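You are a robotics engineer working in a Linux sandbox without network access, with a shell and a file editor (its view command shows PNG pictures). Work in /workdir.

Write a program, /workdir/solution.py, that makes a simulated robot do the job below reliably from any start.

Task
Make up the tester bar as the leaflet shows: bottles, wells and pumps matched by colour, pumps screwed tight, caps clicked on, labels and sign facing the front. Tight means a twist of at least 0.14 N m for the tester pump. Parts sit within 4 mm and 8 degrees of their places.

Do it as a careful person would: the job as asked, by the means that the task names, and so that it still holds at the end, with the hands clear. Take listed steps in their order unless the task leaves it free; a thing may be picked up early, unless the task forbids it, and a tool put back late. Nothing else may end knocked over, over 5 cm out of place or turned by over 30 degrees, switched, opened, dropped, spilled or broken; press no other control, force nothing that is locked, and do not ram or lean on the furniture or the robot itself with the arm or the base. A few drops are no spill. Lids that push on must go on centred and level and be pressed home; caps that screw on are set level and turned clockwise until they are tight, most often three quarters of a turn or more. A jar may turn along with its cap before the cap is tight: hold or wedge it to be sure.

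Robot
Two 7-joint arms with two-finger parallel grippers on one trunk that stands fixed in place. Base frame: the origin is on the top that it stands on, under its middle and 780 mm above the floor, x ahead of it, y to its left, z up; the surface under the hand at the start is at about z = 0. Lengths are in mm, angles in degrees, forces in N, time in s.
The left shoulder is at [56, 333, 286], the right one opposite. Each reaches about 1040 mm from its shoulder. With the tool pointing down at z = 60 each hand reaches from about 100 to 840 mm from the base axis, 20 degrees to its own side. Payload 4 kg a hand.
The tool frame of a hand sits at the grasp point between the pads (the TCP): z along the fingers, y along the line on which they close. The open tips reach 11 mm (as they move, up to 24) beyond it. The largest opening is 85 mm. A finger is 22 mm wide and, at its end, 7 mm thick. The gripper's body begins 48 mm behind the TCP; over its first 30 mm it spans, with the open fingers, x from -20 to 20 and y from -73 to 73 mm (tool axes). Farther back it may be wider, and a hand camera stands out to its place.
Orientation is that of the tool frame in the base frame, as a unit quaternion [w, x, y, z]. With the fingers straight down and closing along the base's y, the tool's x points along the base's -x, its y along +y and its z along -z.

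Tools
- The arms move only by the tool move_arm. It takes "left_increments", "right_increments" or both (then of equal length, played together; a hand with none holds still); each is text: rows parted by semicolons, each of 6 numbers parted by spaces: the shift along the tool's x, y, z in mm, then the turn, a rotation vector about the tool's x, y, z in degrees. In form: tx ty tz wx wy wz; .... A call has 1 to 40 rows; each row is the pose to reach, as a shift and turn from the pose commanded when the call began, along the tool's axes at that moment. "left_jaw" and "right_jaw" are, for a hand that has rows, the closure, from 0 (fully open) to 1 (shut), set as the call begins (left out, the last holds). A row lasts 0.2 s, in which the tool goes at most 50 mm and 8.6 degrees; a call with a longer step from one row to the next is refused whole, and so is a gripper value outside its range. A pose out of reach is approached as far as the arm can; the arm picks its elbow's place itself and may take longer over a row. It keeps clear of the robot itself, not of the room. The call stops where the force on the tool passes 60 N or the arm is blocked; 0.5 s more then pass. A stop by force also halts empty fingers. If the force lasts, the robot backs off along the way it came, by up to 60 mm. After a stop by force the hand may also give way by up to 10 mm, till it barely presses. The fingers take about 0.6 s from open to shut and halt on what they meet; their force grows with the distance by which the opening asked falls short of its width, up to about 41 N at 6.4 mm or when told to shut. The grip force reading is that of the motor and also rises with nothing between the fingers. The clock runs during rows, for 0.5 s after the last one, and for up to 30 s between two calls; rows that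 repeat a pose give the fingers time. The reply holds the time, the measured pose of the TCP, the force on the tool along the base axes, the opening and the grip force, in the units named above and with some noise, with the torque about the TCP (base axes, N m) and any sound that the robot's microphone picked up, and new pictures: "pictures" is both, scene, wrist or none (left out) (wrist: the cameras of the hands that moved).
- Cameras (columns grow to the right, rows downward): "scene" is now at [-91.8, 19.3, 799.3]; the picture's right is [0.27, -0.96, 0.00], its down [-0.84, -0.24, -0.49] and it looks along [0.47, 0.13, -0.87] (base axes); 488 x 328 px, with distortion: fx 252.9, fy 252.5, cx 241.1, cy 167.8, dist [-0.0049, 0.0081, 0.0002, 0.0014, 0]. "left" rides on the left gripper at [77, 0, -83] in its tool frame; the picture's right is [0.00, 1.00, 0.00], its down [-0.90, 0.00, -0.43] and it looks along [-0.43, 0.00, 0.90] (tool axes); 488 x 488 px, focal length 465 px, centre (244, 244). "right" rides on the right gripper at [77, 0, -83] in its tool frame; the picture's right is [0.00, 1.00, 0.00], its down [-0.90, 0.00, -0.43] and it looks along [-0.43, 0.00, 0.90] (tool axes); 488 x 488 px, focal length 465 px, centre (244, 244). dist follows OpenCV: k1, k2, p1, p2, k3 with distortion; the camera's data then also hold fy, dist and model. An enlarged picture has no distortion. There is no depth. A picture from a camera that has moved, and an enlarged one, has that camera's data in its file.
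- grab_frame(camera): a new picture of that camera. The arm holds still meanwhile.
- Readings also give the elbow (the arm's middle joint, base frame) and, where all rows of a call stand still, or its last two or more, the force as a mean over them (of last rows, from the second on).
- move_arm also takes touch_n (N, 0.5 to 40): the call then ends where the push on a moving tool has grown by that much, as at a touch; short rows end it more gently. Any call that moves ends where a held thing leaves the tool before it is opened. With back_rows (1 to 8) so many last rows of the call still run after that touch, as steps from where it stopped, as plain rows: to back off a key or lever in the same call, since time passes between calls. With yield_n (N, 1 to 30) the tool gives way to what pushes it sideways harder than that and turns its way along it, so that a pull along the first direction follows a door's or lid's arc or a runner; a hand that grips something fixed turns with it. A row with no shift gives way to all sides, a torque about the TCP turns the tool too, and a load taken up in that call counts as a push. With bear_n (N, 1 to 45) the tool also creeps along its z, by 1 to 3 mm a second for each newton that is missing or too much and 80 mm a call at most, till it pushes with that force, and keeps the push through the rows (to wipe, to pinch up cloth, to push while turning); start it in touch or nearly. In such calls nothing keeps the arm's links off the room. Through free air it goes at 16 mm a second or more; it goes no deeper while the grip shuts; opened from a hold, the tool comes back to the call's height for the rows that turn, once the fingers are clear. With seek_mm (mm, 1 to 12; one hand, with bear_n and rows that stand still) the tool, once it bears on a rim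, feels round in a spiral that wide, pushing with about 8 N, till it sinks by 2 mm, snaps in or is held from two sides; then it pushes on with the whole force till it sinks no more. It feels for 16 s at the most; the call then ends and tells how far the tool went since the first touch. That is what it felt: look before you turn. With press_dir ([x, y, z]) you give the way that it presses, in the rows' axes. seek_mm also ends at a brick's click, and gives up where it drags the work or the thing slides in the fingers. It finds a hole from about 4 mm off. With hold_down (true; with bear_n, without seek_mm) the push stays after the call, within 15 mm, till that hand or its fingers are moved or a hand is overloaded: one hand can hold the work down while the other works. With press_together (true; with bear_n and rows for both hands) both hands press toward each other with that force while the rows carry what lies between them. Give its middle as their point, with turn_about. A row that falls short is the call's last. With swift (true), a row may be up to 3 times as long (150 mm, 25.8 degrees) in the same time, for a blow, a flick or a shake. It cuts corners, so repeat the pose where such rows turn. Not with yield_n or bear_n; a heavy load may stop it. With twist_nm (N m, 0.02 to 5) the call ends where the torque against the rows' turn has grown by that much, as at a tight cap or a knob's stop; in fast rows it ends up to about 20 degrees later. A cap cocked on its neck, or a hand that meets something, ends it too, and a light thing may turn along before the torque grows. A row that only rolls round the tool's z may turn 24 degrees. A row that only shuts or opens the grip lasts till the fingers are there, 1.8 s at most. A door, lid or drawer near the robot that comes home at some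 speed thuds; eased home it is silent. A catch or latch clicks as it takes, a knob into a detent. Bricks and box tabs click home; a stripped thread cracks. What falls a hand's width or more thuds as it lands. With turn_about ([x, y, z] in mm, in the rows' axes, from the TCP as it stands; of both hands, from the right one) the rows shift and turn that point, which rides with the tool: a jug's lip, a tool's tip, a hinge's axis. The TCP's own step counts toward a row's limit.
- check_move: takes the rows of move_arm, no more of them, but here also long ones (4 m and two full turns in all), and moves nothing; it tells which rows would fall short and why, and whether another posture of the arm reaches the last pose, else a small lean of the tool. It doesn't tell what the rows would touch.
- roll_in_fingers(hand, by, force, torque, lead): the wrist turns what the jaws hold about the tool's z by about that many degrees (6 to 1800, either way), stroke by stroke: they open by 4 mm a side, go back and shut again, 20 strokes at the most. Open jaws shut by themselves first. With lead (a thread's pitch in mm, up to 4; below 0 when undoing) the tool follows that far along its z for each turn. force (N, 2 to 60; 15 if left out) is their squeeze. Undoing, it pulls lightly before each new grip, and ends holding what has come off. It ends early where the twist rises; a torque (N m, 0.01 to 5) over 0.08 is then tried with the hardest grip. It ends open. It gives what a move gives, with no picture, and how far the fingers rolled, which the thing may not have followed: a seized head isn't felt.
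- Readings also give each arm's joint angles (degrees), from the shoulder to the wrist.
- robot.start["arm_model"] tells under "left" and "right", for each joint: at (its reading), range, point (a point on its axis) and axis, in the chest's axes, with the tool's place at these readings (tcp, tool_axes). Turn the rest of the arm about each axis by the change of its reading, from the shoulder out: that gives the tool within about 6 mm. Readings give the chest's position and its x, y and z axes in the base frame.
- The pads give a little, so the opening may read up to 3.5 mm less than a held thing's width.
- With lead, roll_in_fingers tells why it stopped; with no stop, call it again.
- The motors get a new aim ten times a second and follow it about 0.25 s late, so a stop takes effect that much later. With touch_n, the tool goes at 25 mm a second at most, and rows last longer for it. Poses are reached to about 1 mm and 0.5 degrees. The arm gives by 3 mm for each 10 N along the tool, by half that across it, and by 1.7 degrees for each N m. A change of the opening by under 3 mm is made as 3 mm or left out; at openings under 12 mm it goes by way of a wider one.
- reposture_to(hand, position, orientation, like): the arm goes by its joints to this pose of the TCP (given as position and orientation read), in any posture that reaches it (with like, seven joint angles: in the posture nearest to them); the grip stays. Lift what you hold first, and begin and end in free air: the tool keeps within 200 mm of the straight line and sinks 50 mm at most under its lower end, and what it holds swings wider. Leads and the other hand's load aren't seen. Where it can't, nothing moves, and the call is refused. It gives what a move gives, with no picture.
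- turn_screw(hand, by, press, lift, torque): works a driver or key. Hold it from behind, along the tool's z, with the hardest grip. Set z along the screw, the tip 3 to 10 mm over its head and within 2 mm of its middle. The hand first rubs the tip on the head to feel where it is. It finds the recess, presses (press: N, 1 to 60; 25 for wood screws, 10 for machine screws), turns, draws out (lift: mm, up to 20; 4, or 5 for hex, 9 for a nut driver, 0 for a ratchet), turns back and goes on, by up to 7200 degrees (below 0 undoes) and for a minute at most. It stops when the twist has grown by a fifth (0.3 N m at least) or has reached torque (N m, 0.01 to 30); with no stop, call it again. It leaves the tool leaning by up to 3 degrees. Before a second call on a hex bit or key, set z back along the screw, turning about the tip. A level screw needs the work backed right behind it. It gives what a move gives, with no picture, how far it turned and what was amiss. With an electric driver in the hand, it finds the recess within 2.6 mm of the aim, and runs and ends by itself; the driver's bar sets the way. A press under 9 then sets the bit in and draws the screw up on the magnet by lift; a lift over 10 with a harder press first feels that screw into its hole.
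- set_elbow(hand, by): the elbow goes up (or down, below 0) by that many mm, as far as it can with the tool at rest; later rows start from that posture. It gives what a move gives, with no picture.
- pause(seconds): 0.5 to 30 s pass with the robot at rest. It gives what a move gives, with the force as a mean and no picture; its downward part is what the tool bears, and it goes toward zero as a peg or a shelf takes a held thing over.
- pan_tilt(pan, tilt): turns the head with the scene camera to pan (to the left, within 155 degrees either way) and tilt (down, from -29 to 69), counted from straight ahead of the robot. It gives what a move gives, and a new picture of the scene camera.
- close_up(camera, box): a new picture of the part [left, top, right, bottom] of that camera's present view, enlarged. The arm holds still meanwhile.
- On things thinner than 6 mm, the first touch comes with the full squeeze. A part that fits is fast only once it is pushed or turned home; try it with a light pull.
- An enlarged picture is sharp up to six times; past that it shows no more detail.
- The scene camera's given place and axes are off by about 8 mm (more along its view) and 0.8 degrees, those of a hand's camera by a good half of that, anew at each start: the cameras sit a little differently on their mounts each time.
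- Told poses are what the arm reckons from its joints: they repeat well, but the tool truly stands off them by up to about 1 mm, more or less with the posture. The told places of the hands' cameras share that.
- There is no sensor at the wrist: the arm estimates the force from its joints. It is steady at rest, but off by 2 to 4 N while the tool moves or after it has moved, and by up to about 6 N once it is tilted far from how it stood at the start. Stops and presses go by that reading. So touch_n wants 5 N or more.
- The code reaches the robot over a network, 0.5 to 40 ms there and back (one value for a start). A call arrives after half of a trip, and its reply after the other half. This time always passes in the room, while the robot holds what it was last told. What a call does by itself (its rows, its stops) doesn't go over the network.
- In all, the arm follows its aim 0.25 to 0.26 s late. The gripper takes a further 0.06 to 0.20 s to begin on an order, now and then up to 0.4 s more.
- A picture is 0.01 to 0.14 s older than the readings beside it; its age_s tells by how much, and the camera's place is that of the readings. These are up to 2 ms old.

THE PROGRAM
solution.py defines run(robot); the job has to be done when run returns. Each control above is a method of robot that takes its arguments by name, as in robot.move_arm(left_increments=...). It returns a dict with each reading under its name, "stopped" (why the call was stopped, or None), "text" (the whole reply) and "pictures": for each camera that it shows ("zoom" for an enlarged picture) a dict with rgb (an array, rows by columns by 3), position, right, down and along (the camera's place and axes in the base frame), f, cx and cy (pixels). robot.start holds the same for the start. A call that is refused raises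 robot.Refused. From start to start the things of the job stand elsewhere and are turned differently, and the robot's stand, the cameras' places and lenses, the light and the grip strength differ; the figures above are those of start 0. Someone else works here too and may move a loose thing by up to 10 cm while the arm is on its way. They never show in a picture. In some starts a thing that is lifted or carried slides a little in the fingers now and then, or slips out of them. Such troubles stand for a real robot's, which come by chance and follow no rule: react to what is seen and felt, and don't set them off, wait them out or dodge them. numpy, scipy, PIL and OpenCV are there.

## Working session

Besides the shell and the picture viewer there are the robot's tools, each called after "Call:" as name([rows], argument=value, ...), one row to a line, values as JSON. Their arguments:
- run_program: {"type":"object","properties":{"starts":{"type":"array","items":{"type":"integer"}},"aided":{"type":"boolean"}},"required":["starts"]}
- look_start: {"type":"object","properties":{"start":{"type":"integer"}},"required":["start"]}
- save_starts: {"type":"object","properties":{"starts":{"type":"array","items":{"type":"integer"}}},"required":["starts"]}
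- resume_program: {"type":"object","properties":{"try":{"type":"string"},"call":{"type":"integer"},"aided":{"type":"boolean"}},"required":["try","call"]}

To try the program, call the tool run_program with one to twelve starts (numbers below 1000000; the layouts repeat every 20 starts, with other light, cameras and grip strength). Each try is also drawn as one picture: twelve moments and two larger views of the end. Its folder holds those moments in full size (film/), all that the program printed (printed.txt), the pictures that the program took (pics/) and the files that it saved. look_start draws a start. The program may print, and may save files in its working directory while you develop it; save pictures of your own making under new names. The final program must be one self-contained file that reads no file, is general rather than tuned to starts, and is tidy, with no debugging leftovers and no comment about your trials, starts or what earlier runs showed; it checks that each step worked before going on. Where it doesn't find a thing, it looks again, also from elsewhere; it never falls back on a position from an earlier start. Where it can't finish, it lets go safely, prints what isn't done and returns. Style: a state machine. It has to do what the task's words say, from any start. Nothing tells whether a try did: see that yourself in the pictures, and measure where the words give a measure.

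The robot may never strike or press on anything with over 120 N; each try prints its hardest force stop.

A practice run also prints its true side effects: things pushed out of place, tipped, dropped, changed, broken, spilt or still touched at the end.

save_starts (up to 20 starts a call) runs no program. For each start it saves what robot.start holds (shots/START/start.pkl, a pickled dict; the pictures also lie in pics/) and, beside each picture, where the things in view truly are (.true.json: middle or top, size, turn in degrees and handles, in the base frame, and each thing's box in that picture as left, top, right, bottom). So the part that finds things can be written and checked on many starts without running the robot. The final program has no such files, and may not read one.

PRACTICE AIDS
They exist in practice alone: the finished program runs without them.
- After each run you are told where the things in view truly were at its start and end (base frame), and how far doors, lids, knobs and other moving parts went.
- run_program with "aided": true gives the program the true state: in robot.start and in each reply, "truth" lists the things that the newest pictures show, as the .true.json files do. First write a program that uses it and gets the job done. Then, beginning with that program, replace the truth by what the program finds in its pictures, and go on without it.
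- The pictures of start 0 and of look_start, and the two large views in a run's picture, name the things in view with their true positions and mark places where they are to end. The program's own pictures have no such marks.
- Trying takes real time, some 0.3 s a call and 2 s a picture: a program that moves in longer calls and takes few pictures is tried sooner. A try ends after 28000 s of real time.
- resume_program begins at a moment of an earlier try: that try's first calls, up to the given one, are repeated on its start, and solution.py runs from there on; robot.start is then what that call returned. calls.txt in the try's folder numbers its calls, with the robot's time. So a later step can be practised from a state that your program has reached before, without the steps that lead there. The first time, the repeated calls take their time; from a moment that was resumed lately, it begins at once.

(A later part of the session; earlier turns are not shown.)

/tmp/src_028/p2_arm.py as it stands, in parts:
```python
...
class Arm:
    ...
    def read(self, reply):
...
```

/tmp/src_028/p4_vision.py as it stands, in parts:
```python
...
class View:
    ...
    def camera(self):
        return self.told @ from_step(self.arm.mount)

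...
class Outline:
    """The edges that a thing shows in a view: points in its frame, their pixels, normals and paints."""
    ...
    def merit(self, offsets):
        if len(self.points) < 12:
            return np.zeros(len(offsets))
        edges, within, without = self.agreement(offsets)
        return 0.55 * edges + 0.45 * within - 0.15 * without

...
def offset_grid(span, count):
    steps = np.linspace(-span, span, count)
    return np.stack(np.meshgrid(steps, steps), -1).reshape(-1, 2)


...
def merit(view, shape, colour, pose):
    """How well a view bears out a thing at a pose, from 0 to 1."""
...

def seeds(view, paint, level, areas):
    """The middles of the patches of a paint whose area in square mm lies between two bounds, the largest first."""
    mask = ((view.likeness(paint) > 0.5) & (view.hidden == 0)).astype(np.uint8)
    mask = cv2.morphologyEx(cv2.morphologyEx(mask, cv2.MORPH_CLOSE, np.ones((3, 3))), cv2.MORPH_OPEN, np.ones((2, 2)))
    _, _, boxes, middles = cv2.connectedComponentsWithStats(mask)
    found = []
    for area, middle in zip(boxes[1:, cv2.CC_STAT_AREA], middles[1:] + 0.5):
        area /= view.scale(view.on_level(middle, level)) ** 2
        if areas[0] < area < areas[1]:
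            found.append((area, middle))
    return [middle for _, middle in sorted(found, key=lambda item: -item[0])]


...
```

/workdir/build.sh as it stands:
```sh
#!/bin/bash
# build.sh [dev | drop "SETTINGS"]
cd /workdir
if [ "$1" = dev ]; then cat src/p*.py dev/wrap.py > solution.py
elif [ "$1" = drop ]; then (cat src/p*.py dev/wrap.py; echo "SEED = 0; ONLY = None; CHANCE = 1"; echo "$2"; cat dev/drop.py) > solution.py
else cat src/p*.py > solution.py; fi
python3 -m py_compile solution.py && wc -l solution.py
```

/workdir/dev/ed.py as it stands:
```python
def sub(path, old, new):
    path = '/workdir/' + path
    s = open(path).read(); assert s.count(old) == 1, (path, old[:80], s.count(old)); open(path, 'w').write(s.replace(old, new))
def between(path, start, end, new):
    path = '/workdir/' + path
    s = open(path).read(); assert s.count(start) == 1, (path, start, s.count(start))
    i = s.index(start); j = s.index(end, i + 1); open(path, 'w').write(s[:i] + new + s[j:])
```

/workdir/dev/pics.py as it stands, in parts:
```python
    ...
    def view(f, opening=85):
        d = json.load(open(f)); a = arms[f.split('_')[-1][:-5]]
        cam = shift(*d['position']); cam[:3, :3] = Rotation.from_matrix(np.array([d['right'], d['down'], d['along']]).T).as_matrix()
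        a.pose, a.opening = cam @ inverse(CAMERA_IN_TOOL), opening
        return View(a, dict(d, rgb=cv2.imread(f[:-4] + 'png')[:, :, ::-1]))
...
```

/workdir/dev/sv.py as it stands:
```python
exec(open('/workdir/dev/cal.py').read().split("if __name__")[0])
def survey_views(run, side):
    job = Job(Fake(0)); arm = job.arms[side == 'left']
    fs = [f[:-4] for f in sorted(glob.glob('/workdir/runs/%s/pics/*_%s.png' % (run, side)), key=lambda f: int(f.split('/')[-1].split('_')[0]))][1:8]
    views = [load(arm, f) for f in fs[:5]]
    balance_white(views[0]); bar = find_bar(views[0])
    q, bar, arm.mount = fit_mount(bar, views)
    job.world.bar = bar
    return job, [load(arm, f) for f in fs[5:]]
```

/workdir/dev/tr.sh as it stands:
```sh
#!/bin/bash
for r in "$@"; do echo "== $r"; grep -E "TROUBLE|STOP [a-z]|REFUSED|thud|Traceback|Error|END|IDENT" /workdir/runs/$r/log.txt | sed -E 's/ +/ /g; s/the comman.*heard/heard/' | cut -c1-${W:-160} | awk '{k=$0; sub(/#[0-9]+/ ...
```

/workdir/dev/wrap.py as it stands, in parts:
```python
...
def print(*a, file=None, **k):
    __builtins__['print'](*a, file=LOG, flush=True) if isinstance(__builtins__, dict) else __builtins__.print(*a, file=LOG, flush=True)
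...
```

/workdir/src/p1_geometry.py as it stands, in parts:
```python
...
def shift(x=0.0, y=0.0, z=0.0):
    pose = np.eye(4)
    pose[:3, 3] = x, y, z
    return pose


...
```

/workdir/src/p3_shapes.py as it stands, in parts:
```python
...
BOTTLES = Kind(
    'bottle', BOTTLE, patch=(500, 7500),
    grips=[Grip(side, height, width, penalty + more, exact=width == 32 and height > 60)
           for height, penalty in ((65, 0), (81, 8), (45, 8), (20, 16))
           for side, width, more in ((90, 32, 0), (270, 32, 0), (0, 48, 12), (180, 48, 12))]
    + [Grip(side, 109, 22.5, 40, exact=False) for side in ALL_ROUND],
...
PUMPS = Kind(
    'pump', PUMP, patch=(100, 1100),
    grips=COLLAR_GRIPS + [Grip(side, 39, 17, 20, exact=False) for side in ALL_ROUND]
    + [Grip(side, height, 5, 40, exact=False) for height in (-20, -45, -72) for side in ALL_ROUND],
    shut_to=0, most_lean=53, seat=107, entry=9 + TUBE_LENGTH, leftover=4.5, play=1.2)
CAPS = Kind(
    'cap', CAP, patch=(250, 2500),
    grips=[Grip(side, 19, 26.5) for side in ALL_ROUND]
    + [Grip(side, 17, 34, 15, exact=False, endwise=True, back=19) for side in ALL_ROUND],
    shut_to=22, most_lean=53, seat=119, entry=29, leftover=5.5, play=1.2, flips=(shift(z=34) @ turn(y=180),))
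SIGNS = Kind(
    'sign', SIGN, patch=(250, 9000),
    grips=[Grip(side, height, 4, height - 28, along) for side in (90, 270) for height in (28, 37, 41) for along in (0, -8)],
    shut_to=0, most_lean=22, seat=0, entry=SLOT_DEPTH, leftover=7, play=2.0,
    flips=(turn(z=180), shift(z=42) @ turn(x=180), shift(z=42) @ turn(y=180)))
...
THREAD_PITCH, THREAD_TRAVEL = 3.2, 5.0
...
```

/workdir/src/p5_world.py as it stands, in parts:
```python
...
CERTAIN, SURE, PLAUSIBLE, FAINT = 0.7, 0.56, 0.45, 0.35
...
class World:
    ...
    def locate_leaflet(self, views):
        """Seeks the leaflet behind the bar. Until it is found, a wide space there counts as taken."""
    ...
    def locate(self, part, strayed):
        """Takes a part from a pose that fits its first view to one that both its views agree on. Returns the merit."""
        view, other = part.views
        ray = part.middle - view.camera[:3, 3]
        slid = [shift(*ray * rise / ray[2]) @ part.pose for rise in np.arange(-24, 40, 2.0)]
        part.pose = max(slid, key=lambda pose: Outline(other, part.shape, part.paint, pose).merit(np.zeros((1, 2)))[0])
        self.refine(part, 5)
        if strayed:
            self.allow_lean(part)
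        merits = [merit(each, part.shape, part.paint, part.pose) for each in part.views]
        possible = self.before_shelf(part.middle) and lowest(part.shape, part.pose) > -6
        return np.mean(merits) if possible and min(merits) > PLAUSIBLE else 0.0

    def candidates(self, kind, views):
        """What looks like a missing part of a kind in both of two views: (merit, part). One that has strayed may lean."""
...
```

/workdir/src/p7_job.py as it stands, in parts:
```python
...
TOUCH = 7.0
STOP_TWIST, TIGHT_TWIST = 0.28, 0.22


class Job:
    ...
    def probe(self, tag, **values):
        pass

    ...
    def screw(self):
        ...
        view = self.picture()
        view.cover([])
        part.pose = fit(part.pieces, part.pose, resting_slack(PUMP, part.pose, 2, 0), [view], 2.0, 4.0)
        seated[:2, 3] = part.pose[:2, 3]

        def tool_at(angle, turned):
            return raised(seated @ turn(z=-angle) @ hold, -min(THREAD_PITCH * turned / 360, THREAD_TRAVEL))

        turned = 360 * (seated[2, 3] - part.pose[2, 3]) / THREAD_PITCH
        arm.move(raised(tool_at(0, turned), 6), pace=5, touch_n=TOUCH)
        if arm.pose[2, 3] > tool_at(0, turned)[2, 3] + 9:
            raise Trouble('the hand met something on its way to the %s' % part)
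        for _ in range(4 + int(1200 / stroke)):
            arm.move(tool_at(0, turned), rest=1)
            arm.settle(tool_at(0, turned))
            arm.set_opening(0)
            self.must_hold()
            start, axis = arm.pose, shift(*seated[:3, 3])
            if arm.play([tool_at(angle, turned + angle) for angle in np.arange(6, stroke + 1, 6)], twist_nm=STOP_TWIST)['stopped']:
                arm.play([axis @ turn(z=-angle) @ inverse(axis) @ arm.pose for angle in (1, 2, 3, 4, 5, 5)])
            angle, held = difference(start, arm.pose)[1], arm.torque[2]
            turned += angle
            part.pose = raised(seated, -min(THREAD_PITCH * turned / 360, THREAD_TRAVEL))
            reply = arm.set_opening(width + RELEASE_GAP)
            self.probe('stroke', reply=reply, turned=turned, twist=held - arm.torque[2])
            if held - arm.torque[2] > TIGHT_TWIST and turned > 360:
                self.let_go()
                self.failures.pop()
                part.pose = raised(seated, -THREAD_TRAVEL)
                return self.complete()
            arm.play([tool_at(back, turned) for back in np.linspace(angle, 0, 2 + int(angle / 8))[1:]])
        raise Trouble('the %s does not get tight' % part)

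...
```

```bash
cd /workdir && cat > /tmp/e2.py <<'E'
import sys; sys.path.insert(0, 'dev')
from ed import *
sub('src/p4_vision.py', "def seeds(view, paint, level, areas):", '''def far_merit(view, shape, colour, pose):
    """The merit in a view from afar, which may be off by a millimetre or two as a whole."""
    outline = Outline(view, shape, colour, pose)
    offsets = offset_grid(1.5, 7)
    across, down = offsets[outline.merit(offsets * outline.scale).argmax()]
    return max(merit(view, shape, colour, each) for each in (pose, shift(*view.camera[:3, :3] @ [across, down, 0]) @ pose))


def seeds(view, paint, level, areas):''')
sub('src/p5_world.py', "        merits = [merit(each, part.shape, part.paint, part.pose) for each in part.views]\n", "        merits = [far_merit(each, part.shape, part.paint, part.pose) for each in part.views]\n")
E
python /tmp/e2.py; cat > /tmp/s2.py <<'E'
exec(open('/workdir/dev/sv.py').read())
import sys
SURE0 = SURE
for run in sys.argv[1:]:
  for side, kinds in (('right', (PUMPS, CAPS)), ('left', (BOTTLES, SIGNS, PUMPS, CAPS))):
    job, views = survey_views(run, side); w = job.world
    w.locate_leaflet(views)
    out = []
    for kind in kinds:
        c = w.candidates(kind, views)
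        out.append('%s %s' % (kind.name, ' '.join('%.2f/%.2f' % (q, np.mean([merit(v, p.shape, p.paint, p.pose) for v in views])) for q, p in c)))
    print(run, side, ' | '.join(out), flush=True)
E
(python /tmp/s2.py 032_start40 028_start40 032_start25 027_start32 027_start36 > /tmp/o1.txt 2>&1 &  python /tmp/s2.py 032_start56 032_start68 032_start74 027_start37 027_start38 > /tmp/o2.txt 2>&1; wait); cat /tmp/o1.txt /tmp/o2.txt
```

```text
032_start40 right pump 0.62/0.55 0.68/0.54 0.67/0.51 0.69/0.56 | cap 0.63/0.62 0.63/0.61 0.60/0.60 0.62/0.61
032_start40 left bottle 0.70/0.69 0.72/0.72 0.77/0.76 0.78/0.78 | sign 0.68/0.66 0.68/0.66 | pump  | cap 
028_start40 right pump 0.68/0.52 0.79/0.53 0.73/0.51 0.69/0.56 | cap 0.66/0.64 0.62/0.62 0.60/0.57 0.61/0.61
028_start40 left bottle 0.68/0.68 0.71/0.71 0.78/0.75 0.76/0.76 | sign 0.68/0.68 | pump  | cap 
032_start25 right pump 0.69/0.61 0.74/0.67 0.71/0.66 0.69/0.63 | cap 0.67/0.67 0.68/0.68 0.71/0.71 0.69/0.69
032_start25 left bottle 0.67/0.66 0.75/0.75 0.75/0.75 0.77/0.77 | sign 0.70/0.68 | pump  | cap 
027_start32 right pump 0.66/0.63 0.76/0.72 0.70/0.69 0.68/0.63 | cap 0.66/0.66 0.66/0.66 0.72/0.72 0.71/0.71
027_start32 left bottle 0.71/0.71 0.71/0.71 0.75/0.75 0.77/0.76 | sign 0.69/0.69 0.67/0.66 | pump  | cap 
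027_start36 right pump 0.61/0.51 0.68/0.58 0.69/0.50 0.65/0.54 | cap 0.59/0.57 0.68/0.52 0.67/0.62
027_start36 left bottle  | sign  | pump  | cap 
032_start56 right pump 0.76/0.68 0.74/0.71 0.71/0.66 0.70/0.64 | cap 0.68/0.68 0.68/0.68 0.70/0.70 0.69/0.69
032_start56 left bottle 0.67/0.67 0.71/0.70 0.75/0.75 0.79/0.75 | sign 0.71/0.71 | pump  | cap 
032_start68 right pump 0.67/0.66 0.75/0.75 0.74/0.72 0.72/0.72 | cap 0.74/0.74 0.62/0.62 0.60/0.60 0.68/0.68
032_start68 left bottle 0.63/0.63 0.70/0.70 0.72/0.72 0.75/0.75 | sign 0.68/0.68 | pump  | cap 
032_start74 right pump 0.74/0.66 0.68/0.64 0.60/0.58 0.70/0.64 | cap 0.63/0.63 0.58/0.58 0.57/0.57 0.64/0.64
032_start74 left bottle 0.69/0.69 0.73/0.72 0.77/0.75 0.76/0.76 | sign 0.67/0.67 | pump  | cap 
027_start37 right pump 0.74/0.74 0.79/0.79 0.72/0.72 0.71/0.71 | cap 0.69/0.69 0.65/0.65 0.67/0.67 0.68/0.68
027_start37 left bottle 0.67/0.67 0.70/0.70 0.77/0.77 0.76/0.76 | sign 0.68/0.64 0.68/0.64 | pump  | cap 
027_start38 right pump 0.65/0.57 0.67/0.67 0.66/0.60 0.64/0.58 | cap 0.69/0.69 0.63/0.63 0.61/0.61 0.70/0.70
027_start38 left bottle 0.71/0.71 0.73/0.73 0.79/0.79 0.79/0.79 | sign 0.66/0.66 | pump  | cap 
```

```bash
cd /workdir && ./build.sh dev && python -m pyflakes solution.py 2>/dev/null | head
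```

```text
2311 solution.py
```

Call:
run_program(starts=[25,68,74,56,40], aided=true)

```text
start 25: the program ran to its end; ended at 1540 s after 922 calls; force stops 0; side effects: none; picture: runs/033_start25/film.png
truly, at the start (base frame, mm): tester bottle middle [353.0, 633.0, 66.0], turned -117.0 degrees; tester bottle middle [421.0, 620.0, 66.0], turned 74.0 degrees; tester bottle middle [340.0, 525.0, 66.0], turned -70.0 degrees; tester bottle middle [421.0, 542.0, 66.0], turned 139.0 degrees; tester sign middle [245.0, 575.0, 29.0], turned -90.0 degrees; tester pump middle [440.0, -171.0, 79.0], turned -90.0 degrees; dust cap middle [206.0, -168.0, 21.0], turned 16.0 degrees; tester pump middle [370.0, -171.0, 79.0], turned -90.0 degrees; dust cap middle [217.0, -240.0, 25.0], turned 180.0 degrees; tester pump middle [440.0, -241.0, 79.0], turned -90.0 degrees; dust cap middle [281.0, -168.0, 25.0], turned 180.0 degrees; tester pump middle [370.0, -241.0, 79.0], turned -90.0 degrees; dust cap middle [281.0, -240.0, 25.0], turned 180.0 degrees; conditioner bottle middle [577.0, 507.0, 161.0], turned -90.0 degrees; conditioner bottle middle [592.0, 424.0, 161.0], turned -84.0 degrees; conditioner bottle middle [578.0, 587.0, 161.0], turned -92.0 degrees
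truly, at the end (base frame, mm): tester bottle middle [260.0, 386.0, 82.0], turned -92.0 degrees; tester bottle middle [260.0, 308.0, 82.0], turned -92.0 degrees; tester bottle middle [260.0, 231.0, 82.0], turned -93.0 degrees; tester bottle middle [260.0, 152.0, 82.0], turned -92.0 degrees; tester sign middle [205.0, 271.0, 45.0], turned -90.0 degrees; tester pump middle [260.0, 386.0, 107.0], turned 110.0 degrees; dust cap middle [260.0, 152.0, 160.0], turned -120.0 degrees; tester pump middle [260.0, 308.0, 107.0], turned -32.0 degrees; dust cap middle [260.0, 386.0, 160.0], turned 113.0 degrees; tester pump middle [260.0, 231.0, 107.0], turned -132.0 degrees; dust cap middle [260.0, 308.0, 160.0], turned -155.0 degrees; tester pump middle [260.0, 152.0, 107.0], turned 149.0 degrees; dust cap middle [260.0, 231.0, 160.0], turned -25.0 degrees; hair towel middle [72.0, 878.0, 29.0], its own corners [[171.0, 935.0, 3.0], [51.0, 852.0, 5.0], [-33.0, 941.0, 3.0], [194.0, 868.0, 9.0]], 19% lying open; lab beaker middle [395.0, 725.0, 48.0], turned 180.0 degrees
truly, parts that move: flip lid turns from 0 (shut) to 165 (open) degrees: -0 at the start, -0 to -0 on the way, -0 at the end; flip lid turns from 0 (shut) to 165 (open) degrees: -0 at the start, -0 to -0 on the way, -0 at the end; flip lid turns from 0 (shut) to 165 (open) degrees: -0 at the start, -0 to -0 on the way, -0 at the end; flip lid turns from 0 (shut) to 165 (open) degrees: -0 at the start, -0 to -0 on the way, -0 at the end; print key slides from 0 (shut) to 4 (open) mm: -0 at the start, -0 to -0 on the way, -0 at the end; kitchen scale tare button slides from 0 (shut) to 2 (open) mm: -0 at the start, -0 to -0 on the way, -0 at the end; price checker switch slides from 0 (shut) to 14 (open) mm: 0 at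 the start, 0 to 0 on the way, 0 at the end; roll cover turns from 0 (shut) to 110 (open) degrees: -0 at the start, -0 to -0 on the way, -0 at the end

start 68: the program ran to its end; ended at 1723 s after 1049 calls; force stops 0; side effects: none; picture: runs/033_start68/film.png
truly, at the start (base frame, mm): tester bottle middle [272.0, 605.0, 66.0], turned -171.0 degrees; tester bottle middle [381.0, 607.0, 66.0], turned 21.0 degrees; tester bottle middle [290.0, 525.0, 66.0], turned -70.0 degrees; tester bottle middle [365.0, 522.0, 66.0], turned -96.0 degrees; tester pump middle [390.0, -171.0, 79.0], turned -90.0 degrees; dust cap middle [167.0, -168.0, 25.0], turned 180.0 degrees; tester pump middle [320.0, -171.0, 79.0], turned -90.0 degrees; dust cap middle [167.0, -240.0, 25.0], turned 180.0 degrees; tester pump middle [390.0, -241.0, 79.0], turned -90.0 degrees; dust cap middle [231.0, -168.0, 25.0], turned 180.0 degrees; tester pump middle [320.0, -241.0, 79.0], turned -90.0 degrees; dust cap middle [246.0, -247.0, 21.0], turned -148.0 degrees; conditioner bottle middle [537.0, 492.0, 161.0], turned -95.0 degrees; conditioner bottle middle [539.0, 412.0, 161.0], turned -92.0 degrees; conditioner bottle middle [531.0, 584.0, 161.0], turned -94.0 degrees; conditioner bottle middle [527.0, 335.0, 161.0], turned -90.0 degrees
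truly, at the end (base frame, mm): tester bottle middle [210.0, 388.0, 82.0], turned -92.0 degrees; tester bottle middle [210.0, 310.0, 82.0], turned -92.0 degrees; tester bottle middle [210.0, 231.0, 82.0], turned -93.0 degrees; tester bottle middle [210.0, 153.0, 82.0], turned -92.0 degrees; tester sign middle [155.0, 271.0, 45.0], turned -90.0 degrees; tester pump middle [210.0, 388.0, 107.0], turned -132.0 degrees; dust cap middle [210.0, 388.0, 160.0], turned 60.0 degrees; tester pump middle [210.0, 310.0, 107.0], turned 27.0 degrees; dust cap middle [210.0, 231.0, 160.0], turned 18.0 degrees; tester pump middle [210.0, 231.0, 107.0], turned -33.0 degrees; dust cap middle [210.0, 310.0, 160.0], turned 23.0 degrees; tester pump middle [210.0, 153.0, 107.0], turned 128.0 degrees; dust cap middle [210.0, 153.0, 160.0], turned -122.0 degrees; lab beaker middle [345.0, 725.0, 48.0], turned 180.0 degrees; hair towel middle [22.0, 878.0, 29.0], its own corners [[121.0, 935.0, 3.0], [1.0, 852.0, 5.0], [-83.0, 941.0, 3.0], [144.0, 868.0, 9.0]], 19% lying open; print key middle [475.0, -598.0, 101.0], slid to -0.0 (shut 0.0, open 4.0)
truly, parts that move: flip lid turns from 0 (shut) to 165 (open) degrees: -0 at the start, -0 to -0 on the way, -0 at the end; flip lid turns from 0 (shut) to 165 (open) degrees: -0 at the start, -0 to -0 on the way, -0 at the end; flip lid turns from 0 (shut) to 165 (open) degrees: -0 at the start, -0 to -0 on the way, -0 at the end; roll cover turns from 0 (shut) to 110 (open) degrees: -0 at the start, -0 to -0 on the way, -0 at the end; kitchen scale tare button slides from 0 (shut) to 2 (open) mm: -0 at the start, -0 to -0 on the way, -0 at the end; print key slides from 0 (shut) to 4 (open) mm: -0 at the start, -0 to -0 on the way, -0 at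 the end

start 74: the program ran to its end; ended at 1692 s after 1025 calls; force stops 0; side effects: none; picture: runs/033_start74/film.png
truly, at the start (base frame, mm): tester bottle middle [363.0, 560.0, 66.0], turned -104.0 degrees; tester bottle middle [290.0, 475.0, 66.0], turned -70.0 degrees; tester bottle middle [365.0, 472.0, 66.0], turned -96.0 degrees; tester sign middle [195.0, 525.0, 29.0], turned -90.0 degrees; tester pump middle [390.0, -221.0, 79.0], turned -90.0 degrees; dust cap middle [167.0, -218.0, 25.0], turned 180.0 degrees; tester pump middle [320.0, -221.0, 79.0], turned -90.0 degrees; dust cap middle [167.0, -290.0, 25.0], turned 180.0 degrees; tester pump middle [390.0, -291.0, 79.0], turned -90.0 degrees; dust cap middle [231.0, -218.0, 25.0], turned 180.0 degrees; tester pump middle [320.0, -291.0, 79.0], turned -90.0 degrees; dust cap middle [221.0, -278.0, 21.0], turned -89.0 degrees; conditioner bottle middle [523.0, 362.0, 161.0], turned -90.0 degrees; conditioner bottle middle [527.0, 285.0, 161.0], turned -90.0 degrees; conditioner bottle middle [542.0, 447.0, 161.0], turned -87.0 degrees; conditioner bottle middle [605.0, 359.0, 161.0], turned -92.0 degrees
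truly, at the end (base frame, mm): tester bottle middle [210.0, 338.0, 82.0], turned -92.0 degrees; tester bottle middle [210.0, 259.0, 82.0], turned -93.0 degrees; tester bottle middle [211.0, 181.0, 82.0], turned -90.0 degrees; tester bottle middle [210.0, 103.0, 82.0], turned -93.0 degrees; tester sign middle [155.0, 220.0, 45.0], turned -90.0 degrees; tester pump middle [210.0, 338.0, 107.0], turned -53.0 degrees; dust cap middle [210.0, 338.0, 160.0], turned 40.0 degrees; tester pump middle [210.0, 259.0, 107.0], turned -133.0 degrees; dust cap middle [211.0, 181.0, 160.0], turned 63.0 degrees; tester pump middle [211.0, 181.0, 107.0], turned -109.0 degrees; dust cap middle [210.0, 259.0, 160.0], turned 6.0 degrees; tester pump middle [210.0, 103.0, 107.0], turned 148.0 degrees; dust cap middle [210.0, 103.0, 160.0], turned -128.0 degrees; lab beaker middle [345.0, 675.0, 48.0], turned -180.0 degrees; hair towel middle [22.0, 828.0, 29.0], its own corners [[120.0, 885.0, 3.0], [1.0, 802.0, 5.0], [-83.0, 891.0, 3.0], [144.0, 818.0, 9.0]], 19% lying open; block of goods-in forms middle [215.0, -510.0, 5.0], turned -90.0 degrees
truly, parts that move: flip lid turns from 0 (shut) to 165 (open) degrees: -0 at the start, -0 to -0 on the way, -0 at the end; flip lid turns from 0 (shut) to 165 (open) degrees: -0 at the start, -0 to -0 on the way, -0 at the end; flip lid turns from 0 (shut) to 165 (open) degrees: -0 at the start, -0 to -0 on the way, -0 at the end; flip lid turns from 0 (shut) to 165 (open) degrees: -0 at the start, -0 to -0 on the way, -0 at the end; price checker switch slides from 0 (shut) to 14 (open) mm: 0 at the start, 0 to 0 on the way, 0 at the end; ticket printer switch slides from 0 (shut) to 14 (open) mm: 0 at the start, 0 to 0 on the way, 0 at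 the end; kitchen scale tare button slides from 0 (shut) to 2 (open) mm: -0 at the start, -0 to -0 on the way, -0 at the end; roll cover turns from 0 (shut) to 110 (open) degrees: -0 at the start, -0 to -0 on the way, -0 at the end

start 56: the program ran to its end; ended at 1846 s after 1241 calls; force stops 0; side effects: none; picture: runs/033_start56/film.png
truly, at the start (base frame, mm): tester bottle middle [335.0, 615.0, 66.0], turned -82.0 degrees; tester bottle middle [413.0, 610.0, 66.0], turned -104.0 degrees; tester bottle middle [340.0, 525.0, 66.0], turned -70.0 degrees; tester bottle middle [415.0, 522.0, 66.0], turned -96.0 degrees; tester sign middle [245.0, 575.0, 29.0], turned -90.0 degrees; tester pump middle [440.0, -171.0, 79.0], turned -90.0 degrees; dust cap middle [217.0, -168.0, 25.0], turned 180.0 degrees; tester pump middle [370.0, -171.0, 79.0], turned -90.0 degrees; dust cap middle [217.0, -240.0, 25.0], turned 180.0 degrees; tester pump middle [440.0, -241.0, 79.0], turned -90.0 degrees; dust cap middle [281.0, -168.0, 25.0], turned 180.0 degrees; tester pump middle [370.0, -241.0, 79.0], turned -90.0 degrees; dust cap middle [281.0, -240.0, 25.0], turned 180.0 degrees; conditioner bottle middle [577.0, 154.0, 161.0], turned -88.0 degrees; flip lid middle [655.0, 65.0, 265.0], turned to -0.0 degrees (shut 0.0, open 165.0); flip lid middle [655.0, -107.0, 270.0], turned to -0.0 degrees (shut 0.0, open 165.0)
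truly, at the end (base frame, mm): tester bottle middle [260.0, 387.0, 82.0], turned -92.0 degrees; tester bottle middle [261.0, 309.0, 82.0], turned -91.0 degrees; tester bottle middle [260.0, 230.0, 82.0], turned -93.0 degrees; tester bottle middle [260.0, 152.0, 82.0], turned -93.0 degrees; tester sign middle [205.0, 271.0, 45.0], turned -90.0 degrees; tester pump middle [260.0, 387.0, 107.0], turned 148.0 degrees; dust cap middle [260.0, 387.0, 160.0], turned -138.0 degrees; tester pump middle [261.0, 309.0, 107.0], turned -153.0 degrees; dust cap middle [261.0, 309.0, 160.0], turned -49.0 degrees; tester pump middle [260.0, 230.0, 107.0], turned -137.0 degrees; dust cap middle [260.0, 230.0, 160.0], turned 20.0 degrees; tester pump middle [260.0, 152.0, 107.0], turned 146.0 degrees; dust cap middle [260.0, 152.0, 160.0], turned 113.0 degrees; hair towel middle [72.0, 878.0, 29.0], its own corners [[171.0, 935.0, 3.0], [51.0, 852.0, 5.0], [-33.0, 941.0, 3.0], [194.0, 868.0, 9.0]], 19% lying open; lab beaker middle [395.0, 725.0, 48.0], turned 180.0 degrees
truly, parts that move: flip lid turns from 0 (shut) to 165 (open) degrees: -0 at the start, -0 to -0 on the way, -0 at the end; flip lid turns from 0 (shut) to 165 (open) degrees: -0 at the start, -0 to -0 on the way, -0 at the end; flip lid turns from 0 (shut) to 165 (open) degrees: -0 at the start, -0 to -0 on the way, -0 at the end; price checker switch slides from 0 (shut) to 14 (open) mm: 0 at the start, 0 to 0 on the way, 0 at the end; flip lid turns from 0 (shut) to 165 (open) degrees: -0 at the start, -0 to -0 on the way, -0 at the end; ticket printer switch slides from 0 (shut) to 14 (open) mm: 0 at the start, 0 to 0 on the way, 0 at the end; print key slides from 0 (shut) to 4 (open) mm: -0 at the start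, -0 to -0 on the way, -0 at the end; kitchen scale tare button slides from 0 (shut) to 2 (open) mm: -0 at the start, -0 to -0 on the way, -0 at the end

start 40: the program ran to its end; ended at 1535 s after 964 calls; force stops 0; side effects: none; picture: runs/033_start40/film.png
truly, at the start (base frame, mm): tester bottle middle [335.0, 615.0, 66.0], turned -82.0 degrees; tester bottle middle [413.0, 610.0, 66.0], turned -104.0 degrees; tester bottle middle [340.0, 525.0, 66.0], turned -70.0 degrees; tester bottle middle [415.0, 522.0, 66.0], turned -96.0 degrees; tester sign middle [245.0, 575.0, 29.0], turned -90.0 degrees; tester pump middle [440.0, -171.0, 79.0], turned -90.0 degrees; dust cap middle [217.0, -168.0, 25.0], turned 180.0 degrees; tester pump middle [370.0, -171.0, 79.0], turned -90.0 degrees; dust cap middle [217.0, -240.0, 25.0], turned 180.0 degrees; tester pump middle [440.0, -241.0, 79.0], turned -90.0 degrees; dust cap middle [281.0, -168.0, 25.0], turned 180.0 degrees; tester pump middle [370.0, -241.0, 79.0], turned -90.0 degrees; dust cap middle [281.0, -240.0, 25.0], turned 180.0 degrees; lab beaker middle [395.0, 725.0, 48.0], turned 180.0 degrees; flip lid middle [655.0, 65.0, 265.0], turned to -0.0 degrees (shut 0.0, open 165.0); conditioner bottle middle [581.0, 158.0, 161.0], turned -89.0 degrees
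truly, at the end (base frame, mm): tester bottle middle [260.0, 387.0, 82.0], turned -93.0 degrees; tester bottle middle [260.0, 309.0, 82.0], turned -92.0 degrees; tester bottle middle [260.0, 232.0, 82.0], turned -93.0 degrees; tester bottle middle [260.0, 153.0, 82.0], turned -91.0 degrees; tester sign middle [205.0, 270.0, 45.0], turned -90.0 degrees; tester pump middle [260.0, 387.0, 107.0], turned 86.0 degrees; dust cap middle [260.0, 387.0, 160.0], turned -140.0 degrees; tester pump middle [260.0, 309.0, 107.0], turned 14.0 degrees; dust cap middle [260.0, 309.0, 160.0], turned -139.0 degrees; tester pump middle [260.0, 232.0, 107.0], turned -155.0 degrees; dust cap middle [260.0, 232.0, 160.0], turned -180.0 degrees; tester pump middle [260.0, 153.0, 107.0], turned 148.0 degrees; dust cap middle [260.0, 153.0, 160.0], turned -131.0 degrees; hair towel middle [72.0, 878.0, 29.0], its own corners [[171.0, 935.0, 3.0], [51.0, 852.0, 5.0], [-33.0, 941.0, 3.0], [194.0, 868.0, 9.0]], 19% lying open; lab beaker middle [395.0, 725.0, 48.0], turned 180.0 degrees
truly, parts that move: flip lid turns from 0 (shut) to 165 (open) degrees: -0 at the start, -0 to -0 on the way, -0 at the end; flip lid turns from 0 (shut) to 165 (open) degrees: -0 at the start, -0 to -0 on the way, -0 at the end; flip lid turns from 0 (shut) to 165 (open) degrees: -0 at the start, -0 to -0 on the way, -0 at the end; flip lid turns from 0 (shut) to 165 (open) degrees: -0 at the start, -0 to -0 on the way, -0 at the end; ticket printer switch slides from 0 (shut) to 14 (open) mm: 0 at the start, 0 to 0 on the way, 0 at the end; print key slides from 0 (shut) to 4 (open) mm: -0 at the start, -0 to -0 on the way, -0 at the end; kitchen scale tare button slides from 0 (shut) to 2 (open) mm: -0 at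 the start, -0 to -0 on the way, -0 at the end; price checker switch slides from 0 (shut) to 14 (open) mm: 0 at the start, 0 to 0 on the way, 0 at the end
```

```bash
cd /workdir; dev/tr.sh 033_start25 033_start68 033_start74 033_start56 033_start40 2>&1 | cut -c1-210 | head -90; for r in runs/033_*; do awk '/SCREW/{printf "\n"} /stroke/{printf "%s(%s) ", $3, $5}' $r/log.txt; done | cut -c1-200
```

```text
== 033_start25
END calls 922 pics 98 t=1540 []
== 033_start68
END calls 1049 pics 104 t=1723 []
== 033_start74
END calls 1025 pics 107 t=1692 []
== 033_start56
TROUBLE #742 pick the blue cap is no longer where it was
 #764 IDENT blue cap None TRUE [([348.0, -200.0, 25.0], 0)]
 #774 IDENT blue cap [ 347.8 -200.5 25. ] slant 0 m 0.78 TRUE [([348.0, -200.0, 25.0], 0)]
TROUBLE #984 seat the blue cap does not go into its place
 #1013 IDENT blue cap [237.5 -6.8 25. ] slant 0 m 0.85 TRUE [([237.0, -7.0, 25.0], 0)]
END calls 1241 pics 123 t=1846 []
== 033_start40
END calls 964 pics 101 t=1535 []

119(0.02) 239(0.03) 359(0.04) 479(0.04) 543(0.30) 
119(0.05) 239(0.04) 311(0.04) 431(-0.01) 549(0.29) 
120(0.03) 240(0.02) 360(0.10) 481(0.07) 541(0.26) 
120(0.01) 241(0.01) 361(0.07) 480(0.01) 549(0.53) 
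120(0.09) 241(0.13) 360(0.15) 479(0.00) 556(0.39) 
120(0.05) 165(0.04) 285(-0.02) 405(0.03) 525(0.11) 540(0.23) 
24(0.01) 144(0.09) 264(0.02) 383(0.02) 503(0.01) 550(0.45) 
120(0.00) 240(0.06) 292(0.02) 412(0.05) 532(0.17) 542(0.22) 551(0.38) 
120(0.00) 240(-0.01) 361(0.02) 480(-0.01) 548(0.49) 
120(-0.07) 240(-0.05) 360(0.00) 469(0.02) 547(0.45) 
20(0.02) 139(0.05) 260(0.04) 290(0.03) 369(0.02) 488(0.05) 505(0.03) 543(0.24) 
120(0.02) 240(0.01) 359(-0.03) 452(0.01) 551(0.41) 
120(0.01) 240(0.01) 360(0.02) 479(-0.08) 527(0.13) 545(0.23) 
120(0.01) 240(0.10) 287(0.01) 406(-0.04) 526(-0.11) 549(0.67) 
120(0.24) 241(-0.01) 360(0.00) 481(0.00) 546(0.51) 
120(0.01) 240(-0.01) 349(0.03) 409(0.02) 529(0.15) 551(0.32) 
120(0.06) 241(-0.07) 361(-0.02) 480(0.13) 536(0.21) 549(0.58) 
120(-0.07) 136(0.03) 256(0.01) 376(-0.12) 500(0.03) 536(0.20) 544(0.23) 
120(-0.01) 220(0.03) 340(-0.08) 460(-0.11) 523(0.06) 549(0.50) 
120(0.03) 240(-0.05) 361(0.09) 481(0.00) 545(0.46) 
```

```bash
cd /workdir && cat > /tmp/e3.py <<'E'
import sys; sys.path.insert(0, 'dev')
from ed import *
sub('src/p7_job.py', "STOP_TWIST, TIGHT_TWIST = 0.28, 0.22\n", "STOP_TWIST, GOOD_TWIST, AMPLE_TWIST = 0.28, 0.2, 0.34\n")
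sub('src/p7_job.py', "        turned = 360 * (seated[2, 3] - part.pose[2, 3]) / THREAD_PITCH\n", "        turned, twist = 360 * (seated[2, 3] - part.pose[2, 3]) / THREAD_PITCH, 0.0\n")
sub('src/p7_job.py', """            self.probe('stroke', reply=reply, turned=turned, twist=held - arm.torque[2])
            if held - arm.torque[2] > TIGHT_TWIST and turned > 360:
""", """            before, twist = twist, held - arm.torque[2]
            self.probe('stroke', reply=reply, turned=turned, twist=twist)
            if turned > 360 and (twist > AMPLE_TWIST or min(before, twist) > GOOD_TWIST):
""")
E
python /tmp/e3.py; awk '/^#8[5-9][0-9]|^#9[0-9][0-9]/{p=1} /^#10[2-9]/{p=0} p' runs/033_start56/log.txt | cut -c1-190 | head -60
```

```text
#984 t=1468 cpu=44 RECOVER 
  #985 way 210
  #1000 bar 0.79 0.8 1.2 0.07
  #1013 IDENT blue cap [237.5  -6.8  25. ] slant 0 m 0.85 TRUE [([237.0, -7.0, 25.0], 0)]
  #1022 examined blue cap [237.   -7.1  25. ] slant 0 m [0.84, 0.71, 0.86, 0.65] TRUE [0.  0.1 0. ] tilt 0
   hollow_evidence -0.83
```

```bash
cd /workdir && grep -n "TROUBLE #984" runs/033_start56/log.txt; n=$(grep -n "TROUBLE #984" runs/033_start56/log.txt | cut -d: -f1); sed -n "$((n-42)),$((n))p" runs/033_start56/log.txt | cut -c1-170; ls runs/033_start56/d0[89]*
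```

```text
189:TROUBLE #984 seat the blue cap does not go into its place
  #795 closed open 26.0 F [-1.8  0.9  1.2] [ 0.2 -0.2 -0.2  0.  -0.2  0.3]
  #796 way 85
  #801 grip [-0.2  0.   0.1 -0.   0.1 -0.3] m 0.66>0.68 open 26.0 TRUE [0.9 0.4 1. ] tilt 13
  #808 poke cap [0. 0.] gap -0.3 lat [-0.5  0. ] F [-0.8  1.2 -1.8] touch
   hollow_evidence -0.82
#827 t=1302 cpu=43 PICK left blue cap at [238.1 -16.2  27.6] slant 13 w26.69 cost 4 lean 5/8 side -135/-20 final well 2
  #840 closed open 26.0 F [0.2 2.2 0.4] [ 0.1  0.8 -0.1  0.1 -0.2  0.1]
  #841 way 234
  #846 grip [-0.1  0.  -0.2 -0.   0.  -0. ] m 0.45>0.44 open 26.0 TRUE [-3.1 -0.6  2.3] tilt 13
  #846 target [ 0.2 -0.1] m 0.79
  #849 poke cap [0. 0.] gap 33.7 lat [ 1.2 -0.4] F [-1.   1.5  1.4] touch
  #854 poke cap [0.6 1. ] gap 33.3 lat [0.2 0.4] F [0.6 0.7 0.5] touch
  #859 poke cap [-0.6 -1. ] gap 33.4 lat [0.7 0.4] F [-0.3  0.9  1.4] touch
  #864 poke cap [-0.6  1. ] gap 33.4 lat [ 0.1 -0.1] F [-0.1  1.2  0. ] touch
  #869 poke cap [ 0.6 -1. ] gap 33.1 lat [ 1.  -0.2] F [-1.7  1.4  0.5] touch
  #874 poke cap [1.2 0. ] gap 29.4 lat [0.2 0.6] F [-0.6 -0.6  0.7] touch
  #879 poke cap [-1.2  0. ] gap 29.6 lat [ 0.6 -0. ] F [-0.2  1.8  1.5] touch
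  #883 poke cap [2.4 0. ] gap 28.6 lat [-0.1  0.2] F [-1.6  0.4 -1.1] touch
  #886 poke cap [-2.4  0. ] gap 29.8 lat [-0.3 -0.2] F [0.6 1.6 0.5] touch
  #891 grip [ 2.4  0.1 -5.4 -0.  -0.  -0. ] m 0.21>0.42 open 26.0 TRUE [-2.7  0.2 -1. ] tilt 11
  #891 target [ 0.5 -0.2] m 0.80
  #894 grip [ 0.1  0.  -0.   0.   0.   0. ] m 0.44>0.45 open 26.0 TRUE [-4.6 -0.6  4. ] tilt 11
  #894 target [ 0.4 -0.3] m 0.80
  #897 poke cap [0. 0.] gap 34.5 lat [ 0.5 -0.1] F [-0.3  1.6  1.1] touch
  #902 poke cap [0.6 1. ] gap 34.5 lat [-0.1  0.4] F [-0.7  1.8  0.6] touch
  #907 poke cap [-0.6 -1. ] gap 34.3 lat [-0.1 -0.4] F [ 0.6 -0.2 -1.1] touch
  #912 poke cap [-0.6  1. ] gap 34.2 lat [ 0.1 -0.6] F [0.1 0.4 1.4] touch
  #917 poke cap [ 0.6 -1. ] gap 34.1 lat [ 0.2 -0.2] F [0.7 1.3 0.2] touch
  #922 poke cap [1.2 0. ] gap 34.1 lat [ 0.1 -0.1] F [0.8 0.5 0.8] touch
  #927 poke cap [-1.2  0. ] gap 34.2 lat [-0.3 -0.6] F [-1.1  1.5 -0.4] touch
  #932 poke cap [1.8 1. ] gap 34.1 lat [-0.3 -0.2] F [-1.3 -0.2  2. ] touch
  #937 poke cap [-1.8 -1. ] gap 33.8 lat [-0.   0.4] F [-0.7 -0.7  1.1] touch
  #942 poke cap [-1.8  1. ] gap 33.8 lat [-0.   0.2] F [-0.5  0.2  0.5] touch
  #947 poke cap [ 1.8 -1. ] gap 33.8 lat [-0.2  0.2] F [0.4 0.5 0.8] touch
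  #952 poke cap [0. 2.] gap 33.6 lat [0.  0.3] F [-1.3  0.3 -0.1] touch
  #957 poke cap [ 0. -2.] gap 33.6 lat [0.  0.3] F [-0.6  0.5  0.6] touch
  #961 poke cap [2.4 0. ] gap 33.4 lat [-0.1 -0.3] F [-0.3  0.4  1.3] touch
  #966 poke cap [-2.4  0. ] gap 33.5 lat [ 0.6 -0.3] F [ 0.6  0.7 -0.2] touch
  #969 poke cap [3.6 0. ] gap 33.1 lat [-0.6 -0.3] F [-1.2 -0.3  1.8] touch
  #974 poke cap [-3.6  0. ] gap 33.4 lat [ 0.9 -0.2] F [0.6 0.5 0.6] touch
  #979 poke cap [4.8 0. ] gap 32.8 lat [-0.3  0.1] F [0.3 0.4 0.9] touch
  #983 poke cap [-4.8  0. ] gap 33.1 lat [-0.2 -0.5] F [-0.6  0.2  1.9] touch
TROUBLE #984 seat the blue cap does not go into its place
runs/033_start56/d0846_target.jpg
runs/033_start56/d0891_target.jpg
runs/033_start56/d0894_target.jpg
```

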